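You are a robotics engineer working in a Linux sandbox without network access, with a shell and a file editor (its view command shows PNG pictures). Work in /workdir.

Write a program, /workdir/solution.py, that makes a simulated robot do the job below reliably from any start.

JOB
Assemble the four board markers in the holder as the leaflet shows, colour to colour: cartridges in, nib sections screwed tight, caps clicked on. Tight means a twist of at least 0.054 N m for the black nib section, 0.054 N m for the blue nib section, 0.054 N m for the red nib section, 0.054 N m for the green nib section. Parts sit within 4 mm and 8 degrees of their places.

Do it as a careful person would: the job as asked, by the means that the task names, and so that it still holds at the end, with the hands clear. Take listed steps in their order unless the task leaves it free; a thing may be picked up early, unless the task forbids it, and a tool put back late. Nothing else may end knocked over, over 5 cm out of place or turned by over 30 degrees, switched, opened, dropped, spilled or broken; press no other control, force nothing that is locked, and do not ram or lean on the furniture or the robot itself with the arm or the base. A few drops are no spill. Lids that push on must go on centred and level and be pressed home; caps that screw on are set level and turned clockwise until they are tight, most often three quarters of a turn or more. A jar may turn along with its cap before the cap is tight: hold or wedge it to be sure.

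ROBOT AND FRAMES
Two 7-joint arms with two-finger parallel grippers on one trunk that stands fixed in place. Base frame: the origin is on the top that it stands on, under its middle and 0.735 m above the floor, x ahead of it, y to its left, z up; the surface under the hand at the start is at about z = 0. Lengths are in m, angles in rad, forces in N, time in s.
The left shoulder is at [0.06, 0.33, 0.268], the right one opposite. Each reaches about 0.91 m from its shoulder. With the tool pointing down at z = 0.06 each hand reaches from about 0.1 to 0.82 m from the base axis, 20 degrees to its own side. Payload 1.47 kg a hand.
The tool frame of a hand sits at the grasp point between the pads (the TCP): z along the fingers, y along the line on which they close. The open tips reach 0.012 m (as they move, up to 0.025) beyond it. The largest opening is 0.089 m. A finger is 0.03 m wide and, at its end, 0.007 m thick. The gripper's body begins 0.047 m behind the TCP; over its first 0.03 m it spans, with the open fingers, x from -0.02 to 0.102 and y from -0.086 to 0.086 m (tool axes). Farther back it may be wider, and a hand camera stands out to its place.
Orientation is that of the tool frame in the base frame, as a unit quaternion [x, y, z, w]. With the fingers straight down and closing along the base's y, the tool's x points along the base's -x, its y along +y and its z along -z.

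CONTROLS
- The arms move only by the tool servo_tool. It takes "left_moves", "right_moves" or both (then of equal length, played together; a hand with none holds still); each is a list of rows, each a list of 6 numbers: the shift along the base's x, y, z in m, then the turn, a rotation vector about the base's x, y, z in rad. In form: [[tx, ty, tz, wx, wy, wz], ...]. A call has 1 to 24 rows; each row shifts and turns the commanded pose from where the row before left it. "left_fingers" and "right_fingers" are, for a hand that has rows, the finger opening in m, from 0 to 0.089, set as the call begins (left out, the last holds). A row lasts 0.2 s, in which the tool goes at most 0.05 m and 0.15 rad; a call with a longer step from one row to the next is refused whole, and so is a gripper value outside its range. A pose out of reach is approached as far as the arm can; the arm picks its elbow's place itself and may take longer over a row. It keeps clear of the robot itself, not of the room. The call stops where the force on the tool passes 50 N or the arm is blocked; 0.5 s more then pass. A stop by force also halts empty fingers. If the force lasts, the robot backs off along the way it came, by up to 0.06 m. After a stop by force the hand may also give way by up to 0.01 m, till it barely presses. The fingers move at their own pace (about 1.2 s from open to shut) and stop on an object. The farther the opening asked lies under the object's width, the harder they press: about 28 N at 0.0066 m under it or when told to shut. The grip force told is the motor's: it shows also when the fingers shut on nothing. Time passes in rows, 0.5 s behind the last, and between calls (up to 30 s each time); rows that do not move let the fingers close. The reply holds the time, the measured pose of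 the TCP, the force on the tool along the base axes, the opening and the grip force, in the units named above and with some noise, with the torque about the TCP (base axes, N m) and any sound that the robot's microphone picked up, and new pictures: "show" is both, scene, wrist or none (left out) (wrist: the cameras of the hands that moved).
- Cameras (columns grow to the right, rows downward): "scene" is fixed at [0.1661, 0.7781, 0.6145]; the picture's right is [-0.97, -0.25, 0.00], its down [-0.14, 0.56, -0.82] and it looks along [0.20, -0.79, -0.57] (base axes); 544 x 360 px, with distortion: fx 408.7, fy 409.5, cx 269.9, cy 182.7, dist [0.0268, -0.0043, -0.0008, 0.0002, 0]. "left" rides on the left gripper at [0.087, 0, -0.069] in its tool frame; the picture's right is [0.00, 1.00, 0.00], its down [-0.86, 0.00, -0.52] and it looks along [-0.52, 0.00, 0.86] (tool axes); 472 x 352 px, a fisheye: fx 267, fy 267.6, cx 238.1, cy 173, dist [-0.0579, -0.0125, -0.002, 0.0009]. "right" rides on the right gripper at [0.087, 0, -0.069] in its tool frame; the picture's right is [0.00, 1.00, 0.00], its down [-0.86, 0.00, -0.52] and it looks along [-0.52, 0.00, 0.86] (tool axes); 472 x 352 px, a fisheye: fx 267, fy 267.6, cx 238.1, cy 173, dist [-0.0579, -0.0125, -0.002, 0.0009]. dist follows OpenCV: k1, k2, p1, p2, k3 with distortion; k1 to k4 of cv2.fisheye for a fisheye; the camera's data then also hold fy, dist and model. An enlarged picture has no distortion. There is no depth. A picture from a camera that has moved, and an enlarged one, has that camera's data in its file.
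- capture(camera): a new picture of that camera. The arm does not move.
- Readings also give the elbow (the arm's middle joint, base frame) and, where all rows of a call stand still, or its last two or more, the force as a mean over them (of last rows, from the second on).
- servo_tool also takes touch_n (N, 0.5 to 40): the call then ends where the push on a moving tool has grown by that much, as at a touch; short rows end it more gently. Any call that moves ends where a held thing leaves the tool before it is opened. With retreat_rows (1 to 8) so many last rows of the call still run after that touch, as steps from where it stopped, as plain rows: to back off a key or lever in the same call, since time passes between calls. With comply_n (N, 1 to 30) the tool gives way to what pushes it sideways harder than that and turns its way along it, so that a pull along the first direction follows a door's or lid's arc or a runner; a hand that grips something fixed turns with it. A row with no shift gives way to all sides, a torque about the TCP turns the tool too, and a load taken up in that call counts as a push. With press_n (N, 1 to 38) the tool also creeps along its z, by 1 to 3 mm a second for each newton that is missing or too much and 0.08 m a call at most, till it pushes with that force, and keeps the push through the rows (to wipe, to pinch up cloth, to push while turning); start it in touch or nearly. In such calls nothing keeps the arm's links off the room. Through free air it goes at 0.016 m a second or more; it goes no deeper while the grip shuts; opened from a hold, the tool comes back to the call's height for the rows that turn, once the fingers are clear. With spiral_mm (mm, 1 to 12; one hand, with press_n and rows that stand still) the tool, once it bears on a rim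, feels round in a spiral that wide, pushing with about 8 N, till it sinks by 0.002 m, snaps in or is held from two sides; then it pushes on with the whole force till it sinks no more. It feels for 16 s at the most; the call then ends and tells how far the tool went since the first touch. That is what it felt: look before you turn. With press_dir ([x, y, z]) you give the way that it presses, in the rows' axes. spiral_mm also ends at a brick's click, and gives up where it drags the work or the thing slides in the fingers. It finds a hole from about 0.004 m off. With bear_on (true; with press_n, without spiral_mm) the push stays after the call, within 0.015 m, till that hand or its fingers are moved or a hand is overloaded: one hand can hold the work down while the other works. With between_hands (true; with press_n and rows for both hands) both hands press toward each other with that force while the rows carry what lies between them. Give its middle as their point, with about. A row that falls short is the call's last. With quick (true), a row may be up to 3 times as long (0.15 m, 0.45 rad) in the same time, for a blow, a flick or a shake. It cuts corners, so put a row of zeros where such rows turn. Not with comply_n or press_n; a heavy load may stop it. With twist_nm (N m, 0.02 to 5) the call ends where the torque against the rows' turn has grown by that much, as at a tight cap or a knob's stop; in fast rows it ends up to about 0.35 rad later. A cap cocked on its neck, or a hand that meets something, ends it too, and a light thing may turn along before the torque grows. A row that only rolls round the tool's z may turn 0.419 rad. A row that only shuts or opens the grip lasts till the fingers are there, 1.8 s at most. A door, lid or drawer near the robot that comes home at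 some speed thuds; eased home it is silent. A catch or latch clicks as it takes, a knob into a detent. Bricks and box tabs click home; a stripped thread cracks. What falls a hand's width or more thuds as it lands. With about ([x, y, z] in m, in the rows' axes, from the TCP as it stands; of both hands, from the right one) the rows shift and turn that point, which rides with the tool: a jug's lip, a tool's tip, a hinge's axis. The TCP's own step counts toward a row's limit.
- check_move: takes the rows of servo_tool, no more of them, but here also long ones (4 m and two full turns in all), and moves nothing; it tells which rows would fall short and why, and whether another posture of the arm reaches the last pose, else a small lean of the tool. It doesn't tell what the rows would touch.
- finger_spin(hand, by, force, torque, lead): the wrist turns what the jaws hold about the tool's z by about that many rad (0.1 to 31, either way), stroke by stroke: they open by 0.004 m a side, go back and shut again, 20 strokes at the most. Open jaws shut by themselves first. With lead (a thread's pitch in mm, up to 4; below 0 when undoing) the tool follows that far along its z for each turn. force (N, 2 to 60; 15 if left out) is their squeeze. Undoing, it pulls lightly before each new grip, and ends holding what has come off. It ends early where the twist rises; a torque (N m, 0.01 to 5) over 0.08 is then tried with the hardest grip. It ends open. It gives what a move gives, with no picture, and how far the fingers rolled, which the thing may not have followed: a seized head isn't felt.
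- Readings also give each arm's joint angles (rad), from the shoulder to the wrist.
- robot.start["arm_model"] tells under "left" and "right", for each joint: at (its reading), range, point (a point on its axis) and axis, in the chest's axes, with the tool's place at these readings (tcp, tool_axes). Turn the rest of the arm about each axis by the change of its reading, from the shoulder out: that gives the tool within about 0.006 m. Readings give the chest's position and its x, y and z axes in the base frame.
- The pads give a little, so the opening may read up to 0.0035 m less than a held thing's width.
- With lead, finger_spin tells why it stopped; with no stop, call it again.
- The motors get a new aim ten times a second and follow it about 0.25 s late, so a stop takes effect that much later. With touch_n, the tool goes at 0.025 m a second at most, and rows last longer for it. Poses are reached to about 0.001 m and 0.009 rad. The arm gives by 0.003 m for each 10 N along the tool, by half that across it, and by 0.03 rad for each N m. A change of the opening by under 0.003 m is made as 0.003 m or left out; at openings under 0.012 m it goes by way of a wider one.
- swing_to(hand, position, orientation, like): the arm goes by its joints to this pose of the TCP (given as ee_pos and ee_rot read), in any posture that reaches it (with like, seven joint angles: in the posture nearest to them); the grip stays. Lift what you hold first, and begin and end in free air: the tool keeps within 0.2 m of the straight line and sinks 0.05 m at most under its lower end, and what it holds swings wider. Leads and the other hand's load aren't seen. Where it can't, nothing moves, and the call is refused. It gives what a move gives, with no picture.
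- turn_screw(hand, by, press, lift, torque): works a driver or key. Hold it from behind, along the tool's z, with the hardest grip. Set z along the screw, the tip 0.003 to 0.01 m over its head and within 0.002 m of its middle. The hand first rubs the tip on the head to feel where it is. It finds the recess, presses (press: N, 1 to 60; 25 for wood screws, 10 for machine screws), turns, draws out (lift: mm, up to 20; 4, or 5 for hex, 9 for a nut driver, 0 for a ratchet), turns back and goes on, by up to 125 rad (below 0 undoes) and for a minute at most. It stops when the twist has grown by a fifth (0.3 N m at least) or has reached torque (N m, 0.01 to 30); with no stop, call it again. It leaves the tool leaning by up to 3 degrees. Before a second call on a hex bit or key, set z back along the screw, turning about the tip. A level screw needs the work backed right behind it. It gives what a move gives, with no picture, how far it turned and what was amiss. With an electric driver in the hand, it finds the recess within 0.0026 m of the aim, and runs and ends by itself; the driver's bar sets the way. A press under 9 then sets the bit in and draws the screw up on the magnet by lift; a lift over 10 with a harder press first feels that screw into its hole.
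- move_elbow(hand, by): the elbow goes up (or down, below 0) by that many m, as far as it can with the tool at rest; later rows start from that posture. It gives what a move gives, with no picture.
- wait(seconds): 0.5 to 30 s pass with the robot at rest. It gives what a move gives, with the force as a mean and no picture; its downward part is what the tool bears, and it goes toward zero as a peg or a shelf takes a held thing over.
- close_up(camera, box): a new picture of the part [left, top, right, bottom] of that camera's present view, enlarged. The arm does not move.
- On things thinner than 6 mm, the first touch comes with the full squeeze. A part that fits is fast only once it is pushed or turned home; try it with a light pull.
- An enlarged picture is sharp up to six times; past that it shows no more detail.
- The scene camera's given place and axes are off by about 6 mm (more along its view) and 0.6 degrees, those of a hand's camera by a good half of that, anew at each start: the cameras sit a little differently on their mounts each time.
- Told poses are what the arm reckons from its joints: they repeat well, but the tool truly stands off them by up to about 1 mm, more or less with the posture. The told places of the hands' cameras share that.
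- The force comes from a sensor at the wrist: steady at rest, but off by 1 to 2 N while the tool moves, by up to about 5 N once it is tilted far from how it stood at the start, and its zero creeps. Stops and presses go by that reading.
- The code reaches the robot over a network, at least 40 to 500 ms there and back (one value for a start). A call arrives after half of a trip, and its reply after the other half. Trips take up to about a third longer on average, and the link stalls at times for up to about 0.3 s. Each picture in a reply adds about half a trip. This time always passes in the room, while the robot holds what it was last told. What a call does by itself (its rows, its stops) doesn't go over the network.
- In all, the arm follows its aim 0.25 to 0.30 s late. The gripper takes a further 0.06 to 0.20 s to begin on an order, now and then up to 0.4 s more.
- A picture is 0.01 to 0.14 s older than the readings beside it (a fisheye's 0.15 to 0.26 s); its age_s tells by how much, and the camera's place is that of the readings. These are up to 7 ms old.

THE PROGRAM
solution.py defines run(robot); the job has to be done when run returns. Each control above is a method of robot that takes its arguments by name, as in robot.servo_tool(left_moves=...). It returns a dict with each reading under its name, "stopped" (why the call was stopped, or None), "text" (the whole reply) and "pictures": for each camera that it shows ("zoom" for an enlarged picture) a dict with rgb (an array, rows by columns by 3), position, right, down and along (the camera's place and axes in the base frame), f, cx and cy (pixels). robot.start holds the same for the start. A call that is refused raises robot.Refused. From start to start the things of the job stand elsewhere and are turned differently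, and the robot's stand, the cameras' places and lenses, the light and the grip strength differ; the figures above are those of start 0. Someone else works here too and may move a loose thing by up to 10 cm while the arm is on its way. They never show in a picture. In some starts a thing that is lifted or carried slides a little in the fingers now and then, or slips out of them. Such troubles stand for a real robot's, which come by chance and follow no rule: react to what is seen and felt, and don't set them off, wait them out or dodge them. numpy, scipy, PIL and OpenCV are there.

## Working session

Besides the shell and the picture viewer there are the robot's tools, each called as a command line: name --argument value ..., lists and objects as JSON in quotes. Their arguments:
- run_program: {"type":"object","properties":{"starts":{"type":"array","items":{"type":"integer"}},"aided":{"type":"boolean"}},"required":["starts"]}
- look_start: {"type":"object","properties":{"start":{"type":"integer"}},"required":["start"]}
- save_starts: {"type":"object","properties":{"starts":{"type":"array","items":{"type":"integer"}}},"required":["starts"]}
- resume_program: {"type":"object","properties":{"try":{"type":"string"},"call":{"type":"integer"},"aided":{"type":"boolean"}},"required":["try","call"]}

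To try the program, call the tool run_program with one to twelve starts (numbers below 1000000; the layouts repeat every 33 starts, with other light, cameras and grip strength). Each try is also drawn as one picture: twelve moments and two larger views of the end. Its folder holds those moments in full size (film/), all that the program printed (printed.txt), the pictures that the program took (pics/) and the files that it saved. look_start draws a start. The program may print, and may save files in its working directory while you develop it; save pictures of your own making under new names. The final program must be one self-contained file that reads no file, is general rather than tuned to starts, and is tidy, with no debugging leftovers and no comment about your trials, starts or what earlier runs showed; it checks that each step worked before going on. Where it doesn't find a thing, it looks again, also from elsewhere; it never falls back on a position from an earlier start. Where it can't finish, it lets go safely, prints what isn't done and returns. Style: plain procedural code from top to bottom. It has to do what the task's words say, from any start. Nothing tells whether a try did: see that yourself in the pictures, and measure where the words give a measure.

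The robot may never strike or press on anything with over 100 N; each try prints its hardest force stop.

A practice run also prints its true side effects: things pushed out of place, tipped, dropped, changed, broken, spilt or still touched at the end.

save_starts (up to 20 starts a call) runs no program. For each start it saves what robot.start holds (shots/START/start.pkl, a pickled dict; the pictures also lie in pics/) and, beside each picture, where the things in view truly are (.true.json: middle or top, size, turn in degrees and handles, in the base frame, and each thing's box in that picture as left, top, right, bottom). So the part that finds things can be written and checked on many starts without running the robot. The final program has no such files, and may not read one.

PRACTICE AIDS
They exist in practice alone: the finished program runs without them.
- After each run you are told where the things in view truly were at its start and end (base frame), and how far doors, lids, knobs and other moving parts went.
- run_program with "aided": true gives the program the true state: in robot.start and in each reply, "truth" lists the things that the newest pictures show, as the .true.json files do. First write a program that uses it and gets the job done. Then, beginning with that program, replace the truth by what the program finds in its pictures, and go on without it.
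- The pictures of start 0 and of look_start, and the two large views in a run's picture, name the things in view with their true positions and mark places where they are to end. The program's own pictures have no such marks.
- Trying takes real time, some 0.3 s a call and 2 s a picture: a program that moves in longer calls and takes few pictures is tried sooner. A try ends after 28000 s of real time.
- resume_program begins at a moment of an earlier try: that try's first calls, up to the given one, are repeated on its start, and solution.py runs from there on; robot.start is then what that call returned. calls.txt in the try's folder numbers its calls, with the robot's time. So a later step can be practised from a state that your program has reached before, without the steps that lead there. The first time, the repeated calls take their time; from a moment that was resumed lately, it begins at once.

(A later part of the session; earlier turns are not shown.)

```bash
cd /workdir && cat src/00_head.py src/20_shapes.py src/40_look.py src/45_fit.py
```

```text
"""Assembles four refillable board markers in their holder: barrels, cartridges, nib sections, caps, in this order.

Everything is found with the hand cameras, which are first calibrated on their own fingers. One arm works at a time
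while the other is parked. A part is taken, regripped by way of the board if it lies badly, and felt into its place.
Nib sections are then screwed down to a set twist and caps pressed home, and each result is checked by sight. What has
moved or slipped is looked for anew. Lengths are in m, angles in rad, forces in N, all in the base frame.
"""
import itertools

import cv2
import numpy as np
from scipy import ndimage
from scipy.spatial.transform import Rotation

HANDS = ('left', 'right')
OTHER = {'left': 'right', 'right': 'left'}
COLOURS = ('black', 'blue', 'red', 'green')
KINDS = ('barrel', 'cartridge', 'nib', 'cap')
UP = np.array([0.0, 0.0, 1.0])

# What is known of the robot and the scene; run() fills it.
world = {}
# ---------------------------------------------------------------- shapes and clearance
NIB_POINT = [('side', 0.019, 0.028, 0.0084, 0.0084, 2), ('side', 0.028, 0.037, 0.0084, 0.0044, 3),
             ('side', 0.038, 0.042, 0.0027, 0.0027, 1), ('side', 0.042, 0.046, 0.0027, 0.001, 1),
             ('head', 0.046, 0.001)]

# A part's pose is the middle of its lower end ('base') and the direction from there to its upper end ('axis').
# body: cylinders (from, to, radius) along the axis.
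# edges, held, seated: its edges as they show when it is loose and, where that differs, held or in the holder. They go
#     by their look: it has its 'colour' inside them, it is 'pale' there, or there is just some 'contrast'. An edge is
#     ('side', from, to, radius there, radius there, number of probes) or (what, place, radius) of its 'foot', its
#     'head', the 'band' where its colour ends or the 'dot' in its head.
# rest, dip: the height of its base and the slope of its axis when it lies.
# hue: the length of its coloured stretch. spot: the place on the axis where that colour is looked for.
# grip: the stretch of the axis that the pads hold.
# seat: the height of its base over the holder's foot when it is let go. entry: how far above that it first meets
#     what it goes into or onto. home: how far below that it ends.
SHAPES = {
    'barrel': dict(body=[(0, 0.093, 0.0098)],
                   edges=dict(colour=[('side', 0.026, 0.044, 0.0098, 0.0098, 4), ('band', 0.060, 0.0096)],
                              pale=[('side', 0.062, 0.085, 0.0098, 0.0098, 4), ('head', 0.093, 0.0084),
                                    ('dot', 0.0925, 0.0064)]),
                   held=dict(colour=[('band', 0.060, 0.0096)], pale=[('head', 0.093, 0.0084), ('dot', 0.0925, 0.0064)],
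                             contrast=[('side', 0.002, 0.044, 0.0098, 0.0098, 6)] + [('foot', 0, 0.0098)] * 2),
                   seated=dict(colour=[('side', 0.026, 0.044, 0.0098, 0.0098, 4), ('band', 0.060, 0.0096)],
                               pale=[('dot', 0.0925, 0.0064)],
                               contrast=[('side', 0.062, 0.085, 0.0098, 0.0098, 3), ('head', 0.093, 0.0084)]),
                   rest=0.0098, dip=0, hue=0.06, spot=0.036, grip=(0.052, 0.085),
                   seat=0.006, entry=0.026, home=0),
    'cartridge': dict(body=[(0, 0.103, 0.0058)],
                      edges=dict(colour=[('side', 0.025, 0.08, 0.0058, 0.0058, 6), ('band', 0.081, 0.0058)],
                                 pale=[('side', 0.084, 0.103, 0.0058, 0.0058, 2), ('head', 0.103, 0.0058),
                                       ('dot', 0.103, 0.0027)]),
                      held=dict(colour=[('band', 0.081, 0.0058)],
                                contrast=[('side', 0.002, 0.075, 0.0058, 0.0058, 6), ('head', 0.103, 0.0058)]
                                + [('foot', 0, 0.0058)] * 2),
                      seated=dict(pale=[('dot', 0.103, 0.0027)]),
                      rest=0.0058, dip=0, hue=0.081, spot=0.062, grip=(0.069, 0.103),
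                      seat=0.035, entry=0.064, home=0.025),
    'nib': dict(body=[(0, 0.0182, 0.0098), (0.0182, 0.031, 0.0083), (0.031, 0.046, 0.005)],
                edges=dict(colour=[('side', 0, 0.0182, 0.0098, 0.0098, 4), ('foot', 0, 0.0098)] + NIB_POINT),
                held=dict(contrast=[('foot', 0, 0.0097), ('head', 0.046, 0.001)] + NIB_POINT),
                rest=0.0122, dip=0.14, hue=0.038, spot=0.014, grip=(0.001, 0.018),
                seat=0.097, entry=0.016, home=0.006),
    'cap': dict(body=[(0, 0.038, 0.0108)],
                edges=dict(colour=[('side', 0, 0.036, 0.0108, 0.0101, 8), ('foot', 0, 0.0108),
                                   ('head', 0.0375, 0.0096)]),
                held=dict(contrast=[('side', 0, 0.036, 0.0108, 0.0101, 3), ('dot', 0, 0.0088)]
                          + [('foot', 0, 0.0108), ('head', 0.0375, 0.0096)] * 2),
                rest=0.0108, dip=0.02, hue=0.038, spot=0.019, grip=(0.002, 0.036),
                seat=0.111, entry=0.026, home=0.002),
}
HOLDER_HALF = np.array([0.105, 0.032, 0.016])
HOLE_PLACES = (-0.075, -0.025, 0.025, 0.075)
TAG_PLACE = -0.022
BOARD_HALF = np.array([0.17, 0.26, 0.004])
BOARD_TOP = 0.008
RACK_PLACE = 0.12
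RACK_SLOTS = np.array([-0.2, -0.15, -0.1, -0.05, 0.05, 0.1, 0.15, 0.2])
RACK_HALF = np.array([0.018, 0.097, 0.008])
LEAFLET_LEAN = 0.53
FAR = 0.03
TALLEST = 0.16
NIB_SHOULDER = 0.0182
THREAD_PITCH = 0.002
CAMERA_PLACE = np.array([0.0866, 0, -0.0696])
CAMERA_AXES = np.array([[0, -0.856, -0.517], [1, 0, 0], [0, -0.517, 0.856]])
# The edges of a finger that its camera sees against the table, counted from the tip of its inner face.
FINGER_EDGES = np.array([[[15, 2, -1.4], [15, 7.3, -1.4]], [[15, 7.3, -1.4], [15, 7.3, -17.4]],
                         [[15, 7.8, -19], [15, 10.3, -19]], [[15, 10.8, -20.4], [15, 10.8, -31.4]],
                         [[-12, 0, -1.6], [12, 0, -1.6]], [[-14.3, 0, -31.4], [-14.3, 0, -4.4]]]) / 1000


def length_of(kind):
    return SHAPES[kind]['body'][-1][1]


def radius_of(kind):
    return SHAPES[kind]['body'][0][2]


def is_long(kind):
    return length_of(kind) > 0.05


def is_upright(part):
    return abs(part['axis'][2]) > 0.7


def middle_of(part):
    return part['base'] + part['axis'] * length_of(part['kind']) / 2


def fingertip(opening):
    """How far the finger tips reach beyond the TCP."""
    return np.interp(opening, [0.02, 0.03, 0.04, 0.06, 0.089], [0.0255, 0.0251, 0.0243, 0.0212, 0.012])


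def gripper_balls(opening):
    """The gripper and the last link as rows of (x, y, z, radius) in the tool frame."""
    tip, inner = fingertip(opening), opening / 2
    knuckle = min(inner + 0.032, 0.068)
    side = [(x, inner + y, tip, 0) for x in np.linspace(-0.015, 0.015, 7) for y in (0, 0.0065)]
    side += [(x, inner + 0.0033, tip - 0.005, 0.0035) for x in np.linspace(-0.012, 0.012, 5)]
    side += [(x, inner + 0.007, tip - z, 0.0075) for x in (-0.009, 0, 0.009) for z in (0.015, 0.025, 0.035)]
    side += [(0, inner + 0.014, tip - 0.05, 0.017), (0, knuckle, tip - 0.067, 0.02),
             (0, knuckle - 0.012, -0.065, 0.023), (0, 0.028, -0.066, 0.026), (0, 0.022, -0.095, 0.035)]
    middle = [(0, 0, -0.066, 0.026), (0, 0, -0.13, 0.054), (0, 0, -0.18, 0.056), (0, 0, -0.24, 0.06),
              (-0.038, 0, -0.086, 0.027), (-0.038, 0, -0.103, 0.027),
              (0.087, 0, -0.077, 0.03), (0.06, 0, -0.1, 0.022)]
    side = np.array(side)
    return np.vstack([side, side * [1, -1, 1, 1], middle])


def part_balls(part):
    """A part as rows of (x, y, z, radius), in the frame that its pose is given in."""
    return np.array([[*(part['base'] + part['axis'] * s), r] for a, b, r in SHAPES[part['kind']]['body']
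                     for s in np.linspace(a + min(r, b - a) / 2, b - min(r, b - a) / 2, int((b - a) / 0.01) + 1)])


def in_base_frame(load, p, R):
    """A held part's pose for a pose of the tool."""
    return dict(load, base=p + R @ load['base'], axis=R @ load['axis'])


def box(middle, axes, half):
    """A solid: its middle, axes and half sizes, the radius by which it is rounded, and whether it is a cylinder."""
    return np.array(middle, float), axes, np.array(half, float), 0.0, False


def rod(a, b, radius, round_ends):
    """A round solid between two points."""
    a, b = np.array(a, float), np.array(b, float)
    core = 0.0 if round_ends else radius
    half = np.array([core, core, np.linalg.norm(b - a) / 2])
    return (a + b) / 2, frame(b - a, [1, 0, 0]), half, radius - core, not round_ends


def part_solids(part):
    return [rod(part['base'] + part['axis'] * a, part['base'] + part['axis'] * b, r, False)
            for a, b, r in SHAPES[part['kind']]['body']]


def holder_solid():
    holder = world['holder']
    return box(holder['top'] - UP * HOLDER_HALF[2], holder['axes'], HOLDER_HALF)


def room_solids():
    """Table, window and wall and, placed by the racks, the board, the leaflets behind it and the work beside it.

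    That work is given a wide berth, which the leeway narrows.
    """
    solids = [box(middle, np.eye(3), [2, 2, 2]) for middle in ([0, 0, -2], [2.68, 0, 0], [0, -2.47, 0])]
    if 'board' not in world:
        return solids + [box([0.85, 0, 0], np.eye(3), [0.4, 2, 0.27])]
    middle, axes = world['board']
    lean, leeway = turn_about(1, LEAFLET_LEAN), world['leeway']
    for place, turn, half in (([0, 0, 0.004], np.eye(3), BOARD_HALF),
                              ([RACK_PLACE, 0.125, 0.016], np.eye(3), RACK_HALF),
                              ([RACK_PLACE, -0.125, 0.016], np.eye(3), RACK_HALF),
                              ([0.14, -0.62, 0] + lean @ [0.1, 0, 0.11], lean, [0.1, 0.29, 0.2]),
                              ([0, -0.582, 0.004], np.eye(3), [0.17, 0.3, 0.004]),
                              ([0.05, -0.608 - leeway, 0], np.eye(3), [0.14, 0.3, 0.045]),
                              ([0.05, -0.66 - leeway, 0], np.eye(3), [0.24, 0.3, 0.08]),
                              ([-0.14, -0.59 - leeway, 0], np.eye(3), [0.05, 0.3, 0.08])):
        solids.append(box(middle + axes @ place, axes @ turn, half))
    foot, axes = world['leaflet']
    return solids + [box(foot + axes @ lean @ [0.098, 0, 0.11], axes @ lean, [0.1, 0.213, 0.2])]


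def robot_solids(hand, other_posture=None):
    """The robot's stand and the arm that is not this hand's, which is parked unless told otherwise."""
    other = OTHER[hand]
    f = forward(other, PARKED[other] if other_posture is None else other_posture)
    f = {name: value[0] for name, value in f.items()}
    z = f['R'][:, 2]
    columns = [rod(SHOULDER[h] * [1, 1, 0] + UP * low, SHOULDER[h] * [1, 1, 0] + UP * high, radius, False)
               for h in HANDS for low, high, radius in ((0, 0.17, 0.064), (0.17, 0.33, 0.07))]
    stand = [rod([0, 0, 0], [0, 0, 0.09], 0.05, False), box([-0.015, 0, 0.105], np.eye(3), [0.08, 0.05, 0.02]),
             rod([-0.02, 0, 0.12], [-0.16, 0, 0.62], 0.04, True), rod([-0.14, 0, 0.65], [-0.12, 0, 0.8], 0.09, True)]
    arm = [rod(SHOULDER[other], f['elbow'], 0.1, True), rod(f['elbow'], f['wrist'], 0.11, True),
           rod(f['p'] - 0.04 * z, f['p'] - 0.22 * z, 0.12, True)]
    return columns + stand + arm


def thing_solids(without=None):
    """The holder and the parts, as far as their places are known."""
    solids = [holder_solid()] if 'holder' in world else []
    return solids + [solid for name, part in world['parts'].items() if name != without for solid in part_solids(part)]


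def air_solids(hand):
    """What a travelling arm keeps clear of: it stays above all loose things, wherever they may be by now."""
    return room_solids() + robot_solids(hand) + [box([0.5, 0, 0], np.eye(3), [0.6, 2, TALLEST])]


def gap_to(solids, centres, radii):
    """The least distance, up to FAR, from each set of balls (the last but one axis of centres) to the solids."""
    flat = centres.reshape(-1, 3)
    r = np.broadcast_to(radii, centres.shape[:-1]).ravel()
    gap = np.full(len(flat), FAR)
    low, high = flat.T - r - FAR, flat.T + r + FAR
    lowest, highest = low.min(1), high.max(1)
    for middle, axes, half, rounding, is_cylinder in solids:
        extent = np.abs(axes) @ half + rounding
        if (lowest > middle + extent).any() or (highest < middle - extent).any():
            continue
        near = np.flatnonzero(((low < (middle + extent)[:, None]) & (high > (middle - extent)[:, None])).all(0))
        if len(near):
            d = (flat[near] - middle) @ axes
            if is_cylinder:
                d[:, 0], d[:, 1] = np.hypot(d[:, 0], d[:, 1]), 0
            d = np.abs(d) - half
            distance = np.linalg.norm(np.maximum(d, 0), axis=1) + np.minimum(d.max(1), 0)
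            gap[near] = np.minimum(gap[near], distance - rounding - r[near])
    return gap.reshape(centres.shape[:-1]).min(-1)


def placed(balls, p, R):
    """The centres of balls that ride with the tool, for one or many of its poses."""
    return balls[:, :3] @ np.swapaxes(R, -1, -2) + p[..., None, :]


def arm_gap(hand, q, balls, solids):
    """The clearance of the arm and of what rides with its tool, from the solids and from the arm itself."""
    f = forward(hand, q)
    tool = placed(balls, f['p'], f['R'])
    along = np.linspace(0, 1, 5)[:, None]
    arm = np.concatenate([f['elbow'][:, None], f['forearm'][:, None] * (1 - along) + f['wrist'][:, None] * along], 1)
    gap = np.minimum(gap_to(solids, tool, balls[:, 3]), gap_to(solids, arm, [0.085, 0.08, 0.065, 0.065, 0.07, 0.08]))
    upper = SHOULDER[hand] * (1 - along) + f['elbow'][:, None] * along
    big = balls[:, 3] > 0.015
    front = big & (balls[:, 2] > -0.12)
    for own, radius, which in ((upper, 0.07, big), (arm[:, 1:5], 0.055, front)):
        apart = np.linalg.norm(tool[:, which, None] - own[:, None], axis=3) - balls[which, 3, None] - radius
        gap = np.minimum(gap, apart.min((1, 2)))
    return gap


def crowding(hand, q, balls):
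    """A cost for postures that come near the robot itself, which keeps wide margins of its own."""
    wider = [(*solid[:3], solid[3] + 0.03, solid[4]) for solid in robot_solids(hand)]
    return 30 * np.maximum(0, 0.02 - arm_gap(hand, q, balls, wider))


def barred(hand, q):
    """Which of the postures are much like one that the arm has failed to get to or to come down from."""
    def landmarks(postures):
        f = forward(hand, postures)
        return np.stack([f['elbow'], f['wrist'], f['p'], f['p'] + f['R'] @ CAMERA_PLACE], 1)

    apart = np.linalg.norm(landmarks(q)[:, None] - landmarks(np.reshape(world['barred'][hand], (-1, 7))), axis=3)
    return (apart.max(2) < 0.06).any(1)


def lift_bars():
    """Allows all postures again."""
    world['barred'] = {hand: [] for hand in HANDS}
# ---------------------------------------------------------------- taking pictures
def read_lens(hand):
    """The hand camera's data, with its place in the tool frame."""
    picture = world['robot'].start['pictures'][hand]
    return dict(eye=CAMERA_PLACE, axes=CAMERA_AXES, dist=picture['dist'], size=np.array(picture['rgb'].shape[1::-1]),
< truncated lines 286-301 >
...ure['rgb'], f=picture['f'], centre=np.array([picture['cx'], picture['cy']]),
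                           eye=p + R @ lens['eye'], axes=R @ lens['axes'], hand=hand, p=p, R=R, masked=masked,
                           opening=reading(hand, 'grip_width')))


def viewpoints(hand, point, distance, count, below_middle=-0.25):
    """Postures from which the camera sees the point, from directions as unlike as can be.

    The point lies by the given angle below the picture's middle; unless told otherwise, clear of the fingers.
    """
    lens = world['lens'][hand]
    sight = frame(CAMERA_AXES @ [0, np.sin(below_middle), np.cos(below_middle)], [1, 0, 0])
    solids, balls = air_solids(hand), tool_balls(hand)
    stand, things = robot_solids(hand), room_solids() + thing_solids()
    near = reading(hand, 'joint angles')
    options = []
    for slant, azimuth in itertools.product((0.25, 0.5), np.arange(12) * np.pi / 6):
        back = np.cos(slant) * UP + np.sin(slant) * heading(azimuth)
        line = point + np.linspace(0.03, distance, 40)[:, None] * back
        if gap_to(stand, line, 0.0) < 0.01:
            continue
        rolls = [frame(-back, heading(roll)) @ sight.T for roll in np.arange(6) * np.pi / 3]
        q = np.vstack([inverse(hand, point + distance * back - R @ lens['eye'], R) for R in rolls])
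        cost = strain(hand, q) + 0.15 * np.linalg.norm(q - near, axis=1)
        best = np.argsort(cost)[:60:4]
        if len(best):
            q, cost = q[best], cost[best]
            fine = (arm_gap(hand, q, balls, solids) > 0.015) & (cost < 2.5) & ~barred(hand, q)
            cost = cost + 2 * crowding(hand, q, balls) + 10 * (gap_to(things, line, 0.0) < 0.012)
            if fine.any():
                options.append((back, q[fine][cost[fine].argmin()], cost[fine].min()))
    if len(options) < count:
        return []
    backs, costs = np.array([o[0] for o in options]), np.array([o[2] for o in options])
    sets = np.array(list(itertools.combinations(range(len(options)), count)))
    apart = angle_between(backs[:, None], backs)[sets[:, :, None], sets[:, None]] + 9 * np.eye(count)
    return [options[i][1] for i in sets[np.argmax(apart.min((1, 2)) - 0.1 * costs[sets].mean(1))]]


def look_round(point, distance=0.47, radius=0.18):
    """Views of the table round a point from three sides."""
    for hand in HANDS:
        postures = viewpoints(hand, point, distance, 3)
        if postures:
            views = []
            while postures:
                here = reading(hand, 'joint angles')
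                postures.sort(key=lambda q: -np.abs(q - here).max())
                if go_to(hand, postures.pop()):
                    views.append(close_up(hand, point, radius))
            return views
    return []
# ---------------------------------------------------------------- matching shapes to pictures
def add_layers(view):
    """Adds how light, how pale and how much like each colour every pixel is, blank where the gripper hides it."""
    rgb = cv2.GaussianBlur(view['rgb'].astype(np.float32), (0, 0), 0.7) + 8
    r, g, b = np.moveaxis(rgb, 2, 0)
    view.update(light=np.log(rgb.max(2)), pale=np.log(rgb.min(2)), r=np.log(r), g=np.log(g), b=np.log(b))
    view['red'] = np.clip((1 - np.maximum(g, b) / r - 0.25) / 0.25, 0, 1)
    view['green'] = np.clip((1 - np.maximum(r, b) / g - 0.2) / 0.2, 0, 1)
    view['blue'] = np.clip((1 - np.maximum(r, g) / b - 0.22) / 0.25, 0, 1)
    hidden = np.zeros(r.shape, np.uint8)
    if view['masked']:
        for corners in finger_blocks(view['opening']):
            outline = cv2.convexHull(pixels_of(view, corners @ view['R'].T + view['p']).round().astype(np.int32))
            cv2.fillConvexPoly(hidden, outline, 1)
    usual = np.percentile(view['light'], 75)
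    view['black'] = np.clip(usual - view['light'] - 0.1, 0, 1.5) * (1 - view['red'] - view['green'] - view['blue'])
    for layer in COLOURS + ('light', 'pale', 'r', 'g', 'b'):
        view[layer] = np.where(hidden, np.nan, view[layer]).astype(np.float32)
    return view


def finger_blocks(opening):
    """The corners, in the tool frame, of blocks that cover the fingers and their links."""
    tip, inner = fingertip(opening), opening / 2
    blocks = [([-0.016, 0.016], [inner - 0.0005, inner + 0.008], [tip - 0.04, tip + 0.0005]),
              ([-0.012, 0.012], [inner, inner + 0.014], [tip - 0.04, tip - 0.009]),
              ([-0.02, 0.02], [inner, inner + 0.04], [-0.055, tip - 0.038])]
    return [np.array(list(itertools.product(*block))) * [1, side, 1] for block in blocks for side in (1, -1)]


def pixels_of(view, points):
    ahead = (points - view['eye']) @ view['axes']
    return view['centre'] + view['f'] * ahead[..., :2] / np.maximum(ahead[..., 2:], 1e-3)


def sample(view, layer, points):
    """A layer's values at the points (an array n by ... by 3); not a number where the view does not show them."""
    where = pixels_of(view, points).astype(np.float32).reshape(len(points), -1, 2)
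    return cv2.remap(view[layer], where, None, cv2.INTER_LINEAR, borderValue=np.nan).reshape(points.shape[:-1])


def showing(views, point):
    """Those of the views that have the point in their picture, clear of its border."""
    around = point + 0.015 * np.vstack([np.eye(3), -np.eye(3)])
    return [view for view in views if np.isfinite(sample(view, 'pale', around[None])).all()]


def rise(view, layer, points, ways, widths):
    """How much a layer rises across edges (n by m points, and the ways across them), from -1 to 1 for each width."""
    if layer == 'contrast':
        channels = [rise(view, channel, points, ways, np.array(widths) * 0.4) for channel in 'rgb']
        return np.minimum(np.linalg.norm(channels, axis=0), 1)
    across = ways[:, :, None] * np.array(widths)[:, None]
    difference = sample(view, layer, points[:, :, None] + across) - sample(view, layer, points[:, :, None] - across)
    return np.tanh(2 * difference).reshape(len(points), -1)


def agreement(responses):
    """One score for each pose, from the responses of its edges in the views; hidden edges count but little."""
    responses = np.concatenate(responses, 1)
    return 1.2 * np.nansum(responses, 1) / (np.isfinite(responses).sum(1) + 0.2 * responses.shape[1])


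def widths_for(view, point):
    """Edges are probed the more widely, the farther off they are."""
    return np.array([0.002, 0.005, 0.011]) * (np.linalg.norm(point - view['eye']) + 0.03)


def climb(score, spread, rounds=14, count=100):
    """The offsets, of about the given spread, that get the best score (the cross-entropy method)."""
    mean, shape = np.zeros(len(spread)), np.eye(len(spread))
    for _ in range(rounds):
        tries = world['chance'].multivariate_normal(mean, shape, count, method='eigh')
        tries[0] = mean
        best = tries[np.argsort(-score(tries * spread))[:count // 7]]
        shape = 0.3 * shape + 0.7 * (best - mean).T @ (best - mean) / len(best)
        mean = best.mean(0)
    return mean * spread


def camera_offset(views):
    """How far a hand's camera sits from its told place, by where it sees the fingers, and how well they match."""
    tip, inner = fingertip(views[0]['opening']), views[0]['opening'] / 2
    share = np.linspace(0.1, 0.9, 6)[:, None, None]
    points = (FINGER_EDGES[:, 0] * (1 - share) + FINGER_EDGES[:, 1] * share) + [0, inner, tip]
    outward = unit(np.cross(FINGER_EDGES[:, 1] - FINGER_EDGES[:, 0], points - CAMERA_PLACE))
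    points, outward = (np.vstack([a, a * [1, -1, 1]]).reshape(-1, 3) for a in (points, outward))

    def score(offsets, widths):
        return agreement([rise(view, 'light', (points - offsets[:, None]) @ view['R'].T + view['p'],
                               outward[None] @ view['R'].T, widths) for view in views])

    rough = climb(lambda offsets: score(offsets, (0.0005, 0.0012, 0.0025)), np.full(3, 0.005), 10, 500)
    offset = rough + climb(lambda offsets: score(rough + offsets, (0.0002, 0.0005)), np.full(3, 0.001))
    return offset, score(offset[None], (0.0004,))[0]


def holder_edges():
    """Points on the rims of the holes, the tags and the top itself, with the ways across them toward the white."""
    edges = []
    for x in HOLE_PLACES:
        edges += [([x, 0, 0] + 0.0102 * heading(a), heading(a)) for a in np.arange(8) * np.pi / 4]
        for side in (1, -1):
            edges += [([x + side * 0.012, TAG_PLACE + y, 0], [side, 0, 0]) for y in (-0.003, 0.003)]
            edges += [([x + along, TAG_PLACE + side * 0.006, 0], [0, side, 0]) for along in (-0.007, 0.007)]
            edges += [([x * 1.2, side * HOLDER_HALF[1], 0], [0, -side, 0]),
                      ([side * HOLDER_HALF[0], x / 3, 0], [-side, 0, 0])]
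    return np.moveaxis(np.array(edges), 1, 0)


def holder_match(views, tops, axes, coarse=False):
    """How well the views show the holder at each of the poses."""
    points, ways = (edges @ np.swapaxes(axes, 1, 2) for edges in holder_edges())
    return agreement([rise(view, 'pale', points + tops[:, None], ways,
                           (0.004,) if coarse else widths_for(view, tops[0])) for view in views])


def fit_holder(holder, views, spread):
    """The holder's best pose near a guess; the spread is that of its place in x, y and z and of its turn."""
    def poses(offsets):
        return holder['top'] + offsets[:, :3], turn_about(2, offsets[:, 3]) @ holder['axes']

    tops, axes = poses(climb(lambda offsets: holder_match(views, *poses(offsets)), np.array(spread))[None])
    return dict(holder, top=tops[0], axes=axes[0], match=holder_match(views, tops, axes)[0])


def camera_turn(holder, views):
    """How a hand's camera is turned about the fingers from its told axes, by the holder in views from many sides."""
    points, ways = (edges @ holder['axes'].T for edges in holder_edges())

    def score(offsets):
        moved = holder['top'] + offsets[:, None, :3] + points + offsets[:, None, 3:4] * np.cross(UP, points)
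        responses = []
        for view in views:
            turned = moved - np.cross((offsets[:, 4:] @ view['R'].T)[:, None], moved - view['p'])
            responses.append(rise(view, 'pale', turned, ways[None], widths_for(view, holder['top']) * 0.7))
        return agreement(responses) - 0.002 * ((offsets[:, 4:] / 0.006) ** 2).sum(1)

    return Rotation.from_rotvec(climb(score, np.array([0.001] * 3 + [0.006] * 4), 22, 140)[4:]).as_matrix()


def part_edges(edges, eye, bases, axes):
    """For n poses of a part: points on the given edges as they are seen from the eye, and the ways across them."""
    sight = bases + axes * edges[0][1] - eye
    along = (sight * axes).sum(1, keepdims=True)
    distance = np.linalg.norm(sight - along * axes, axis=1, keepdims=True) + 1e-9
    away = (sight - along * axes) / distance
    side = np.cross(axes, away)
    cos = along / np.hypot(along, distance)
    onward = np.sqrt(1 - cos ** 2) * axes - cos * away
    probes = []
    for what, s, *sizes in edges:
        if what == 'side':
            end, r, end_r, count = sizes
            slope = (end_r - r) / (end - s)
            behind = np.clip((slope * along - r) / distance, -1, 1)
            for share, sign in itertools.product((np.arange(count) + 0.5) / count, (1, -1)):
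                radial = behind * away + sign * np.sqrt(1 - behind ** 2) * side
                probes.append((s + share * (end - s), radial * (r + share * (end_r - r)), unit(slope * axes - radial)))
        elif what == 'dot':
            for a in np.arange(8) * np.pi / 4:
                radial = np.sin(a) * side + np.cos(a) * away
                probes.append((s, radial * sizes[0], radial * 0.5))
        else:
            sign = -1 if what == 'foot' else 1
            behind = -1 if what == 'band' else np.where(cos * sign > 0, -1, 1)
            for a in np.linspace(-1.1, 1.1, 6 if sizes[0] > 0.003 else 2):
                inward = -axes if what == 'band' else -unit(np.abs(cos) * np.sin(a) * side + sign * np.cos(a) * onward)
                probes.append((s, sizes[0] * (np.sin(a) * side + np.cos(a) * behind * away), inward))
    return np.stack([bases + axes * s + radial for s, radial, _ in probes], 1), np.stack([way for *_, way in probes], 1)


def part_match(part, views, bases, axes, coarse=False):
    """How well the views show a part at each of the poses."""
    shape = SHAPES[part['kind']]
    looks = shape.get('held' if 'width' in part else 'seated' if 'sunk' in part else 'edges', shape['edges'])
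    return agreement([rise(view, part['colour'] if look == 'colour' else look,
                           *part_edges(edges, view['eye'], bases, axes),
                           (0.003,) if coarse else widths_for(view, bases[0]))
                      for view in views for look, edges in looks.items()])


def fit_part(part, views, axes, spread, pivot=None):
    """A part's best pose near a guess; the spread is that of its shifts along and its turns about the given axes.

    It turns about its middle, or about the place on its axis that the pivot gives.
    """
    spread, pivot = np.array(spread) + 1e-9, length_of(part['kind']) / 2 if pivot is None else pivot

    def poses(offsets):
        turned = Rotation.from_rotvec(offsets[:, 3:] @ axes.T).apply(part['axis'])
        return part['base'] + offsets[:, :3] @ axes.T + (part['axis'] - turned) * pivot, turned

    def score(offsets):
        return part_match(part, views, *poses(offsets)) - 0.004 * ((offsets / spread) ** 2).sum(1)

    bases, turned = poses(climb(score, spread)[None])
    return dict(part, base=bases[0], axis=turned[0], match=part_match(part, views, bases, turned)[0])


def right_way_round(cap, views):
    """Above zero if the views show the cap's lower end to be the wider one and hollow, below zero if its upper end."""
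    votes = []
    for view in views:
        sight = unit(middle_of(cap) - view['eye'])
        facing = sight @ cap['axis']
        near = -unit(sight - facing * cap['axis'])
        side = np.cross(near, cap['axis'])
        places, radii = np.array([0.002, 0.004, 0.006, 0.032, 0.034, 0.036]), np.linspace(0.008, 0.013, 26)
        across = cap['base'] + places[:, None, None, None] * cap['axis'] + np.outer([1, -1], radii)[:, :, None] * side
        falls = np.maximum(-np.diff(sample(view, cap['colour'], across), axis=2), 0) ** 2
        widths = ((falls * radii[1:]).sum(2) / (falls.sum(2) + 1e-9)).sum(1)
        taper = np.median(widths[:3]) - np.median(widths[3:])
        votes.append(np.clip(taper / 0.0012, -1, 1) if abs(taper) < 0.003 else 0)
        a = np.linspace(-1.1, 1.1, 9)[:, None]
        end = cap['base'] + cap['axis'] * (0 if facing > 0 else length_of('cap')) + near * 0.0035
        light = sample(view, 'light', np.array([end + a * 0.003 * side,
                                                middle_of(cap) + 0.0104 * (np.cos(a) * near + np.sin(a) * side)]))
        votes.append(4 * facing * np.clip(np.percentile(light[1], 25) - np.median(light[0]) - 0.5, -0.5, 0.5))
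    return np.nansum(votes)
```

```bash
cd /workdir && sed -n 1,25p src/40_look.py && grep -n "def calibrate" -A32 src/*.py | cut -d- -f3- | head -80; grep -n "camera_turn" src/*.py; ls runs/046_start109 runs/045_start109; head -40 runs/046_start109/trace.txt
```

```text
# ---------------------------------------------------------------- taking pictures
def read_lens(hand):
    """The hand camera's data, with its place in the tool frame."""
    picture = world['robot'].start['pictures'][hand]
    return dict(eye=CAMERA_PLACE, axes=CAMERA_AXES, dist=picture['dist'], size=np.array(picture['rgb'].shape[1::-1]),
                f=np.array([picture['f'], picture['fy']]), centre=np.array([picture['cx'], picture['cy']]))


def close_up(hand, point, radius, masked=True):
    """An enlarged picture of the ball round a point, taken at rest, as a view: the picture with its camera's place."""
    lens = world['lens'][hand]
    command('wait', seconds=0.6)
    p, R = tool_pose(hand)
    ray = ((point - p) @ R - lens['eye']) @ lens['axes']
    off = angle_between(ray, [0, 0, 1])
    pixel = lens['centre'] + lens['f'] * unit(ray[:2]) * off * (1 + lens['dist'] @ off ** np.array([2, 4, 6, 8]))
    half = np.clip(lens['f'][0] * np.arctan2(radius, np.linalg.norm(ray)), 38, 150)
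    pixel = np.clip(pixel, half, lens['size'] - half)
    reply = world['robot'].close_up(camera=hand, box=np.r_[pixel - half, pixel + half].round().astype(int).tolist())
    picture = reply['pictures']['zoom']
    return add_layers(dict(rgb=picture['rgb'], f=picture['f'], centre=np.array([picture['cx'], picture['cy']]),
                           eye=p + R @ lens['eye'], axes=R @ lens['axes'], hand=hand, p=p, R=R, masked=masked,
                           opening=reading(hand, 'grip_width')))


src/55_search.py:8:def calibrate(hand):
    """Measures where the hand's camera really sits, by its own fingers against the table."""
    set_fingers(hand, 0.04)
    for ahead in (0.3, 0.22, 0.38):
        views = []
        for posture in viewpoints(hand, np.array([ahead, SHOULDER[hand][1] * 0.35, 0]), 0.45, 2, 0.12):
            if go_to(hand, posture):
                p, R = tool_pose(hand)
                views.append(close_up(hand, p + R @ [0.01, 0, 0.015], 0.04, masked=False))
        offset, match = camera_offset(views) if views else (None, 0)
        if match > 0.6:
            world['lens'][hand]['eye'] = CAMERA_PLACE + offset
            return True
    return False


def aim_cameras(views):
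    """Corrects the cameras' axes, in the views as well, by the holder as they show it from several sides."""
    for hand in HANDS:
        own = [view for view in views if view['hand'] == hand]
        near, lens = showing(own, world['holder']['top']), world['lens'][hand]
        if len(near) > 2:
            turn = camera_turn(world['holder'], near)
            lens.update(eye=turn @ lens['eye'], axes=turn @ lens['axes'])
            for view in own:
                view.update(eye=view['p'] + view['R'] @ lens['eye'], axes=view['R'] @ lens['axes'])


def survey(places):
    return [view for x, y in places for view in look_round(np.array([x, y, 0.02]))]


def note_holder(holder):
src/45_fit.py:127:def camera_turn(holder, views):
src/55_search.py:30:            turn = camera_turn(world['holder'], near)
runs/045_start109:
calls.txt
film
film.png
pics
printed.txt
solution.py

runs/046_start109:
calls.txt
film
film.png
kept.pkl
log.txt
pics
printed.txt
sheet0.jpg
sheet1.jpg
sheet2.jpg
sheet3.jpg
sheet4.jpg
solution.py
states.pkl
trace.txt
13 calibrate right True (0.2 -1.9 -1.1)
24 calibrate left True (3.8 -0.2 -4.8)
111  confirm red cap True 0.89->0.78 (154.9 213.1 18.5) up-0.0 err(0.9 5.1 -0.5) tilt90
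124  confirm blue cap True 0.85->0.66 (190.9 261.1 18.4) up-0.0 err(-1.1 2.1 -0.6) tilt90
134  confirm red nib True 0.84->0.95 (382.8 281.3 17.0) up-0.1 err(-1.2 3.3 -0.0) tilt98
146  confirm black cap True 0.75->0.78 (208.2 -1.1 25.0) up-0.1 err(2.2 0.9 6.0) tilt90
159  confirm blue nib True 0.71->0.70 (357.7 367.5 18.5) up-0.1 err(-2.3 1.5 1.5) tilt98
169   REFUSED swing_to left [0.16, 0.16, 1.55, 2.09, -0.82, 1.36, -0.23] it found no way there; nothing moved
174  confirm green cap True 0.64->0.71 (130.4 -97.8 12.7) up0.0 
192  confirm green nib False 0.58->0.35 (61.4 217.2 12.6) up-0.1 
202  confirm black nib True 0.43->0.60 (397.9 173.7 17.0) up-0.1 err(-0.1 2.7 -0.0) tilt98
213  confirm green nib False 0.43->0.36 (137.8 -105.1 40.0) up1.0 
228  confirm green nib False 0.34->0.35 (61.1 218.1 14.1) up-0.2 
238  confirm green nib False 0.31->0.32 (289.6 34.4 51.8) up0.7 
348  confirm green nib False 0.55->0.37 (61.4 217.8 13.2) up-0.3 
362  confirm green nib False 0.38->0.34 (132.8 -104.0 38.7) up0.9 
374  confirm green nib False 0.38->0.55 (135.0 -101.7 27.0) up0.9 
374 stock True holder 0.7786564021915584 missing [('nib', 'green')] [0.57, 0.5, 0.49, 0.48, 0.47, 0.45, 0.44, 0.42, 0.78, 0.66, 0.95, 0.78, 0.7, 0.71, 0.6]
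374 == barrel black
374  take left b-15 open+16 roll0.0 grip2.8 cost9.1
380   see 0.50 moved (-2.1 -4.6 0.0) err(-0.7 -1.2 -0.5) tilt0
380   COME_DOWN gone
380  TAKE gone
381  LOOK_FOR barrel black
400   confirm black barrel True 0.50->0.52 (435.8 217.8 54.5) up1.0 err(-1.2 2.8 -0.5) tilt0
400  take left b-15 open+16 roll0.0 grip2.8 cost8.8
407   see 0.41 moved (1.6 0.0 -0.0) err(0.5 2.8 -0.5) tilt0
425  in hand 0.69/0.62 nom (0.0 -0.6 -0.3) turn 0.000 true-nom(tool)(2.6 1.7 -1.1) tilt0
425  target holder 0.57 (2.9 -0.7 0.0)
428     ! servo it sank and be went [-0.0044, 0.0006, -0.0259]
428  lower_in (-5.8 -0.2 -5.5)
432  stands 0.47 err(3.5 0.9 5.0) tilt0
432 == barrel blue
432  take left b-0 open+16 roll0.0 grip2.5 cost8.4
439   see 0.48 moved (1.8 -1.5 0.0) err(-0.0 1.3 -0.5) tilt0
455  in hand 0.73/0.67 nom (-0.6 -0.4 0.5) turn -0.003 true-nom(tool)(2.7 0.4 -0.2) tilt1
455  target holder 0.63 None
456  LOOK_FOR_HOLDER (312.7 118.0 45.5)
468   find_holder 0.52
468  holder True (313.1 117.7 45.5)
```

```bash
cd /workdir && cat src/55_search.py; cat tmp/c1.py
```

```text
# ---------------------------------------------------------------- searching the table
# Two sets of places to look at, each of which covers the table in front of the robot.
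SURVEYS = ([(0.44, -0.03), (0.16, -0.03), (0.16, 0.25), (0.44, 0.25), (0.44, 0.53), (0.16, 0.53)],
           [(0.25, 0.68), (0.47, 0.66), (0.5, 0.39), (0.3, 0.39), (0.06, 0.16), (0.3, 0.11), (0.5, 0.11),
            (0.33, -0.17)])


def calibrate(hand):
    """Measures where the hand's camera really sits, by its own fingers against the table."""
    set_fingers(hand, 0.04)
    for ahead in (0.3, 0.22, 0.38):
        views = []
        for posture in viewpoints(hand, np.array([ahead, SHOULDER[hand][1] * 0.35, 0]), 0.45, 2, 0.12):
            if go_to(hand, posture):
                p, R = tool_pose(hand)
                views.append(close_up(hand, p + R @ [0.01, 0, 0.015], 0.04, masked=False))
        offset, match = camera_offset(views) if views else (None, 0)
        if match > 0.6:
            world['lens'][hand]['eye'] = CAMERA_PLACE + offset
            return True
    return False


def aim_cameras(views):
    """Corrects the cameras' axes, in the views as well, by the holder as they show it from several sides."""
    for hand in HANDS:
        own = [view for view in views if view['hand'] == hand]
        near, lens = showing(own, world['holder']['top']), world['lens'][hand]
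        if len(near) > 2:
            turn = camera_turn(world['holder'], near)
            lens.update(eye=turn @ lens['eye'], axes=turn @ lens['axes'])
            for view in own:
                view.update(eye=view['p'] + view['R'] @ lens['eye'], axes=view['R'] @ lens['axes'])


def survey(places):
    return [view for x, y in places for view in look_round(np.array([x, y, 0.02]))]


def note_holder(holder):
    """Takes over a new pose of the holder; what is set in it goes along."""
    world['holder'] = holder
    for name, part in world['parts'].items():
        if 'sunk' in part:
            note_seated(name, part['sunk'])


def note_seated(name, sunk=0.0):
    """Notes a part as being in the holder, so far below its seat."""
    seat = seat_pose(name)
    world['parts'][name] = dict(seat, base=seat['base'] - UP * sunk, sunk=sunk)


def look_for_holder():
    """Finds the holder anew, first round its last place and then everywhere."""
    views = look_round(world['holder']['top'], 0.45, 0.2)
    for places in SURVEYS + ([],):
        holder = find_holder(views) if len(views) > 1 else None
        if holder:
            if np.linalg.norm(holder['top'] - world['holder']['top']) > 0.02:
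                views += look_round(holder['top'], 0.4, 0.13)
            if abs(holder['top'][2] - world['holder']['top'][2]) < 0.004:
                holder['top'][2] = world['holder']['top'][2]
            note_holder(fit_holder(holder, showing(views, holder['top']) or views, (0.001, 0.001, 0, 0.005)))
            return True
        views += survey(places)
    return False


def ruled_out(kind):
    """Where a missing part is not looked for. The empty holes of the racks look much like short black parts."""
    holes = [] if is_long(kind) else [rod(slot, slot + UP * 0.055, 0.012, False) for slot in rack_slots()]
    return room_solids() + robot_solids('left') + thing_solids() + holes


def identify(guess, views):
    """The best fit near a guess, of its own kind or of the kind that looks like it and is still loose."""
    alike = [kind for kind in KINDS if is_long(kind) == is_long(guess['kind'])
             and 'sunk' not in world['parts'].get((kind, guess['colour']), {})]
    return max((refit(dict(guess, kind=kind), views, 0.003, 0.08) for kind in alike), key=lambda fit: fit['match'])


def confirm(part):
    """Looks closely at what seems to be a loose part, notes what it turns out to be, and tells whether it is that."""
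    kind, colour = part['kind'], part['colour']
    views, least = look_round(middle_of(part), 0.34, 0.05 + 0.4 * length_of(kind)), 0.38 if is_long(kind) else 0.52
    if len(views) > 1:
        part = identify(part, views)
        if part['match'] < least + 0.1:
            afresh = [identify(guess, views) for guess in find_parts(views, [(kind, colour)], ruled_out(kind)).values()]
            part = max([part] + afresh, key=lambda fit: fit['match'])
    name, lowest = (part['kind'], colour), part_balls(part)[:, 2].min()
    if lowest > 0.001 and part['match'] > world['parts'].get(name, dict(match=least))['match']:
        world['parts'][name] = at_rest(part)
    return (kind, colour) in world['parts']


def note_parts(names, views):
    """Notes those of the parts that the views show and a close look confirms; tells whether all are now known."""
    mistaken = []
    for _ in range(5):
        missing = [name for name in names if name not in world['parts']]
        found = find_parts(views, missing, ruled_out(names[0][0]) + mistaken)
        if not found:
            break
        mistaken += [solid for part in found.values() if not confirm(part) for solid in part_solids(part)]
    return all(name in world['parts'] for name in names)


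def look_for(name, place):
    """Finds a part anew, first round the place where it was last and then everywhere."""
    world['parts'].pop(name, None)
    if note_parts([name], look_round(np.r_[place[:2], 0.02], 0.42, 0.17)):
        return True
    return any(note_parts([name], survey(places)) for places in SURVEYS)


def take_stock():
    """Finds the holder, the board, the leaflet and, as far as they show, the parts; tells whether work can begin."""
    names, views = list(itertools.product(KINDS, COLOURS)), []
    for places in SURVEYS:
        views += survey(places)
        if 'holder' not in world:
            holder = find_holder(views)
            if not holder:
                continue
            world['holder'] = holder
            views += look_round(holder['top'], 0.36, 0.11)
            aim_cameras(views)
            world['holder'] = fit_holder(holder, showing(views, holder['top']), (0.001, 0.001, 0.001, 0.005))
        if 'board' not in world:
            rods = find_parts(views, names[:8], robot_solids('left') + [holder_solid()])
            board = locate_board(rods)
            if not board:
                continue
            world['board'] = board
            world['leaflet'] = locate_leaflet(views)
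            world['parts'] = {name: at_rest(part) for name, part in rods.items() if part['axis'][2] > 0.9
                              and np.linalg.norm(rack_slots() - part['base'] * [1, 1, 0], axis=1).min() < 0.005}
        if note_parts(names[:8], views) & note_parts(names[8:], views):
            break
    return 'board' in world
exec(open('/workdir/dev/lib.py').read())
for d in sorted(glob.glob('/workdir/runs/04[0-46]_start*')):
    S=pickle.load(open(d+'/states.pkl','rb')); W=pickle.loads(S[min(S)]); tr=open(d+'/trace.txt').read()
    off=np.array(re.search(r'calibrate left True \(([^)]*)',tr)[1].split(),float)
    T=Rotation.from_matrix(W['lens']['left']['axes']@np.linalg.inv(CAMERA_AXES)).as_rotvec()*1e3
    z=W['holder']['top'][2]*1e3
    if abs((z+4)%8-4)>.7 or z>44 or np.abs(off).max()>4 or np.abs(T).max()>12: print(d.split('/')[-1],'off',off,'turn',T.round(1),'z',round(z,1),'m',round(W['holder']['match'],2))
```

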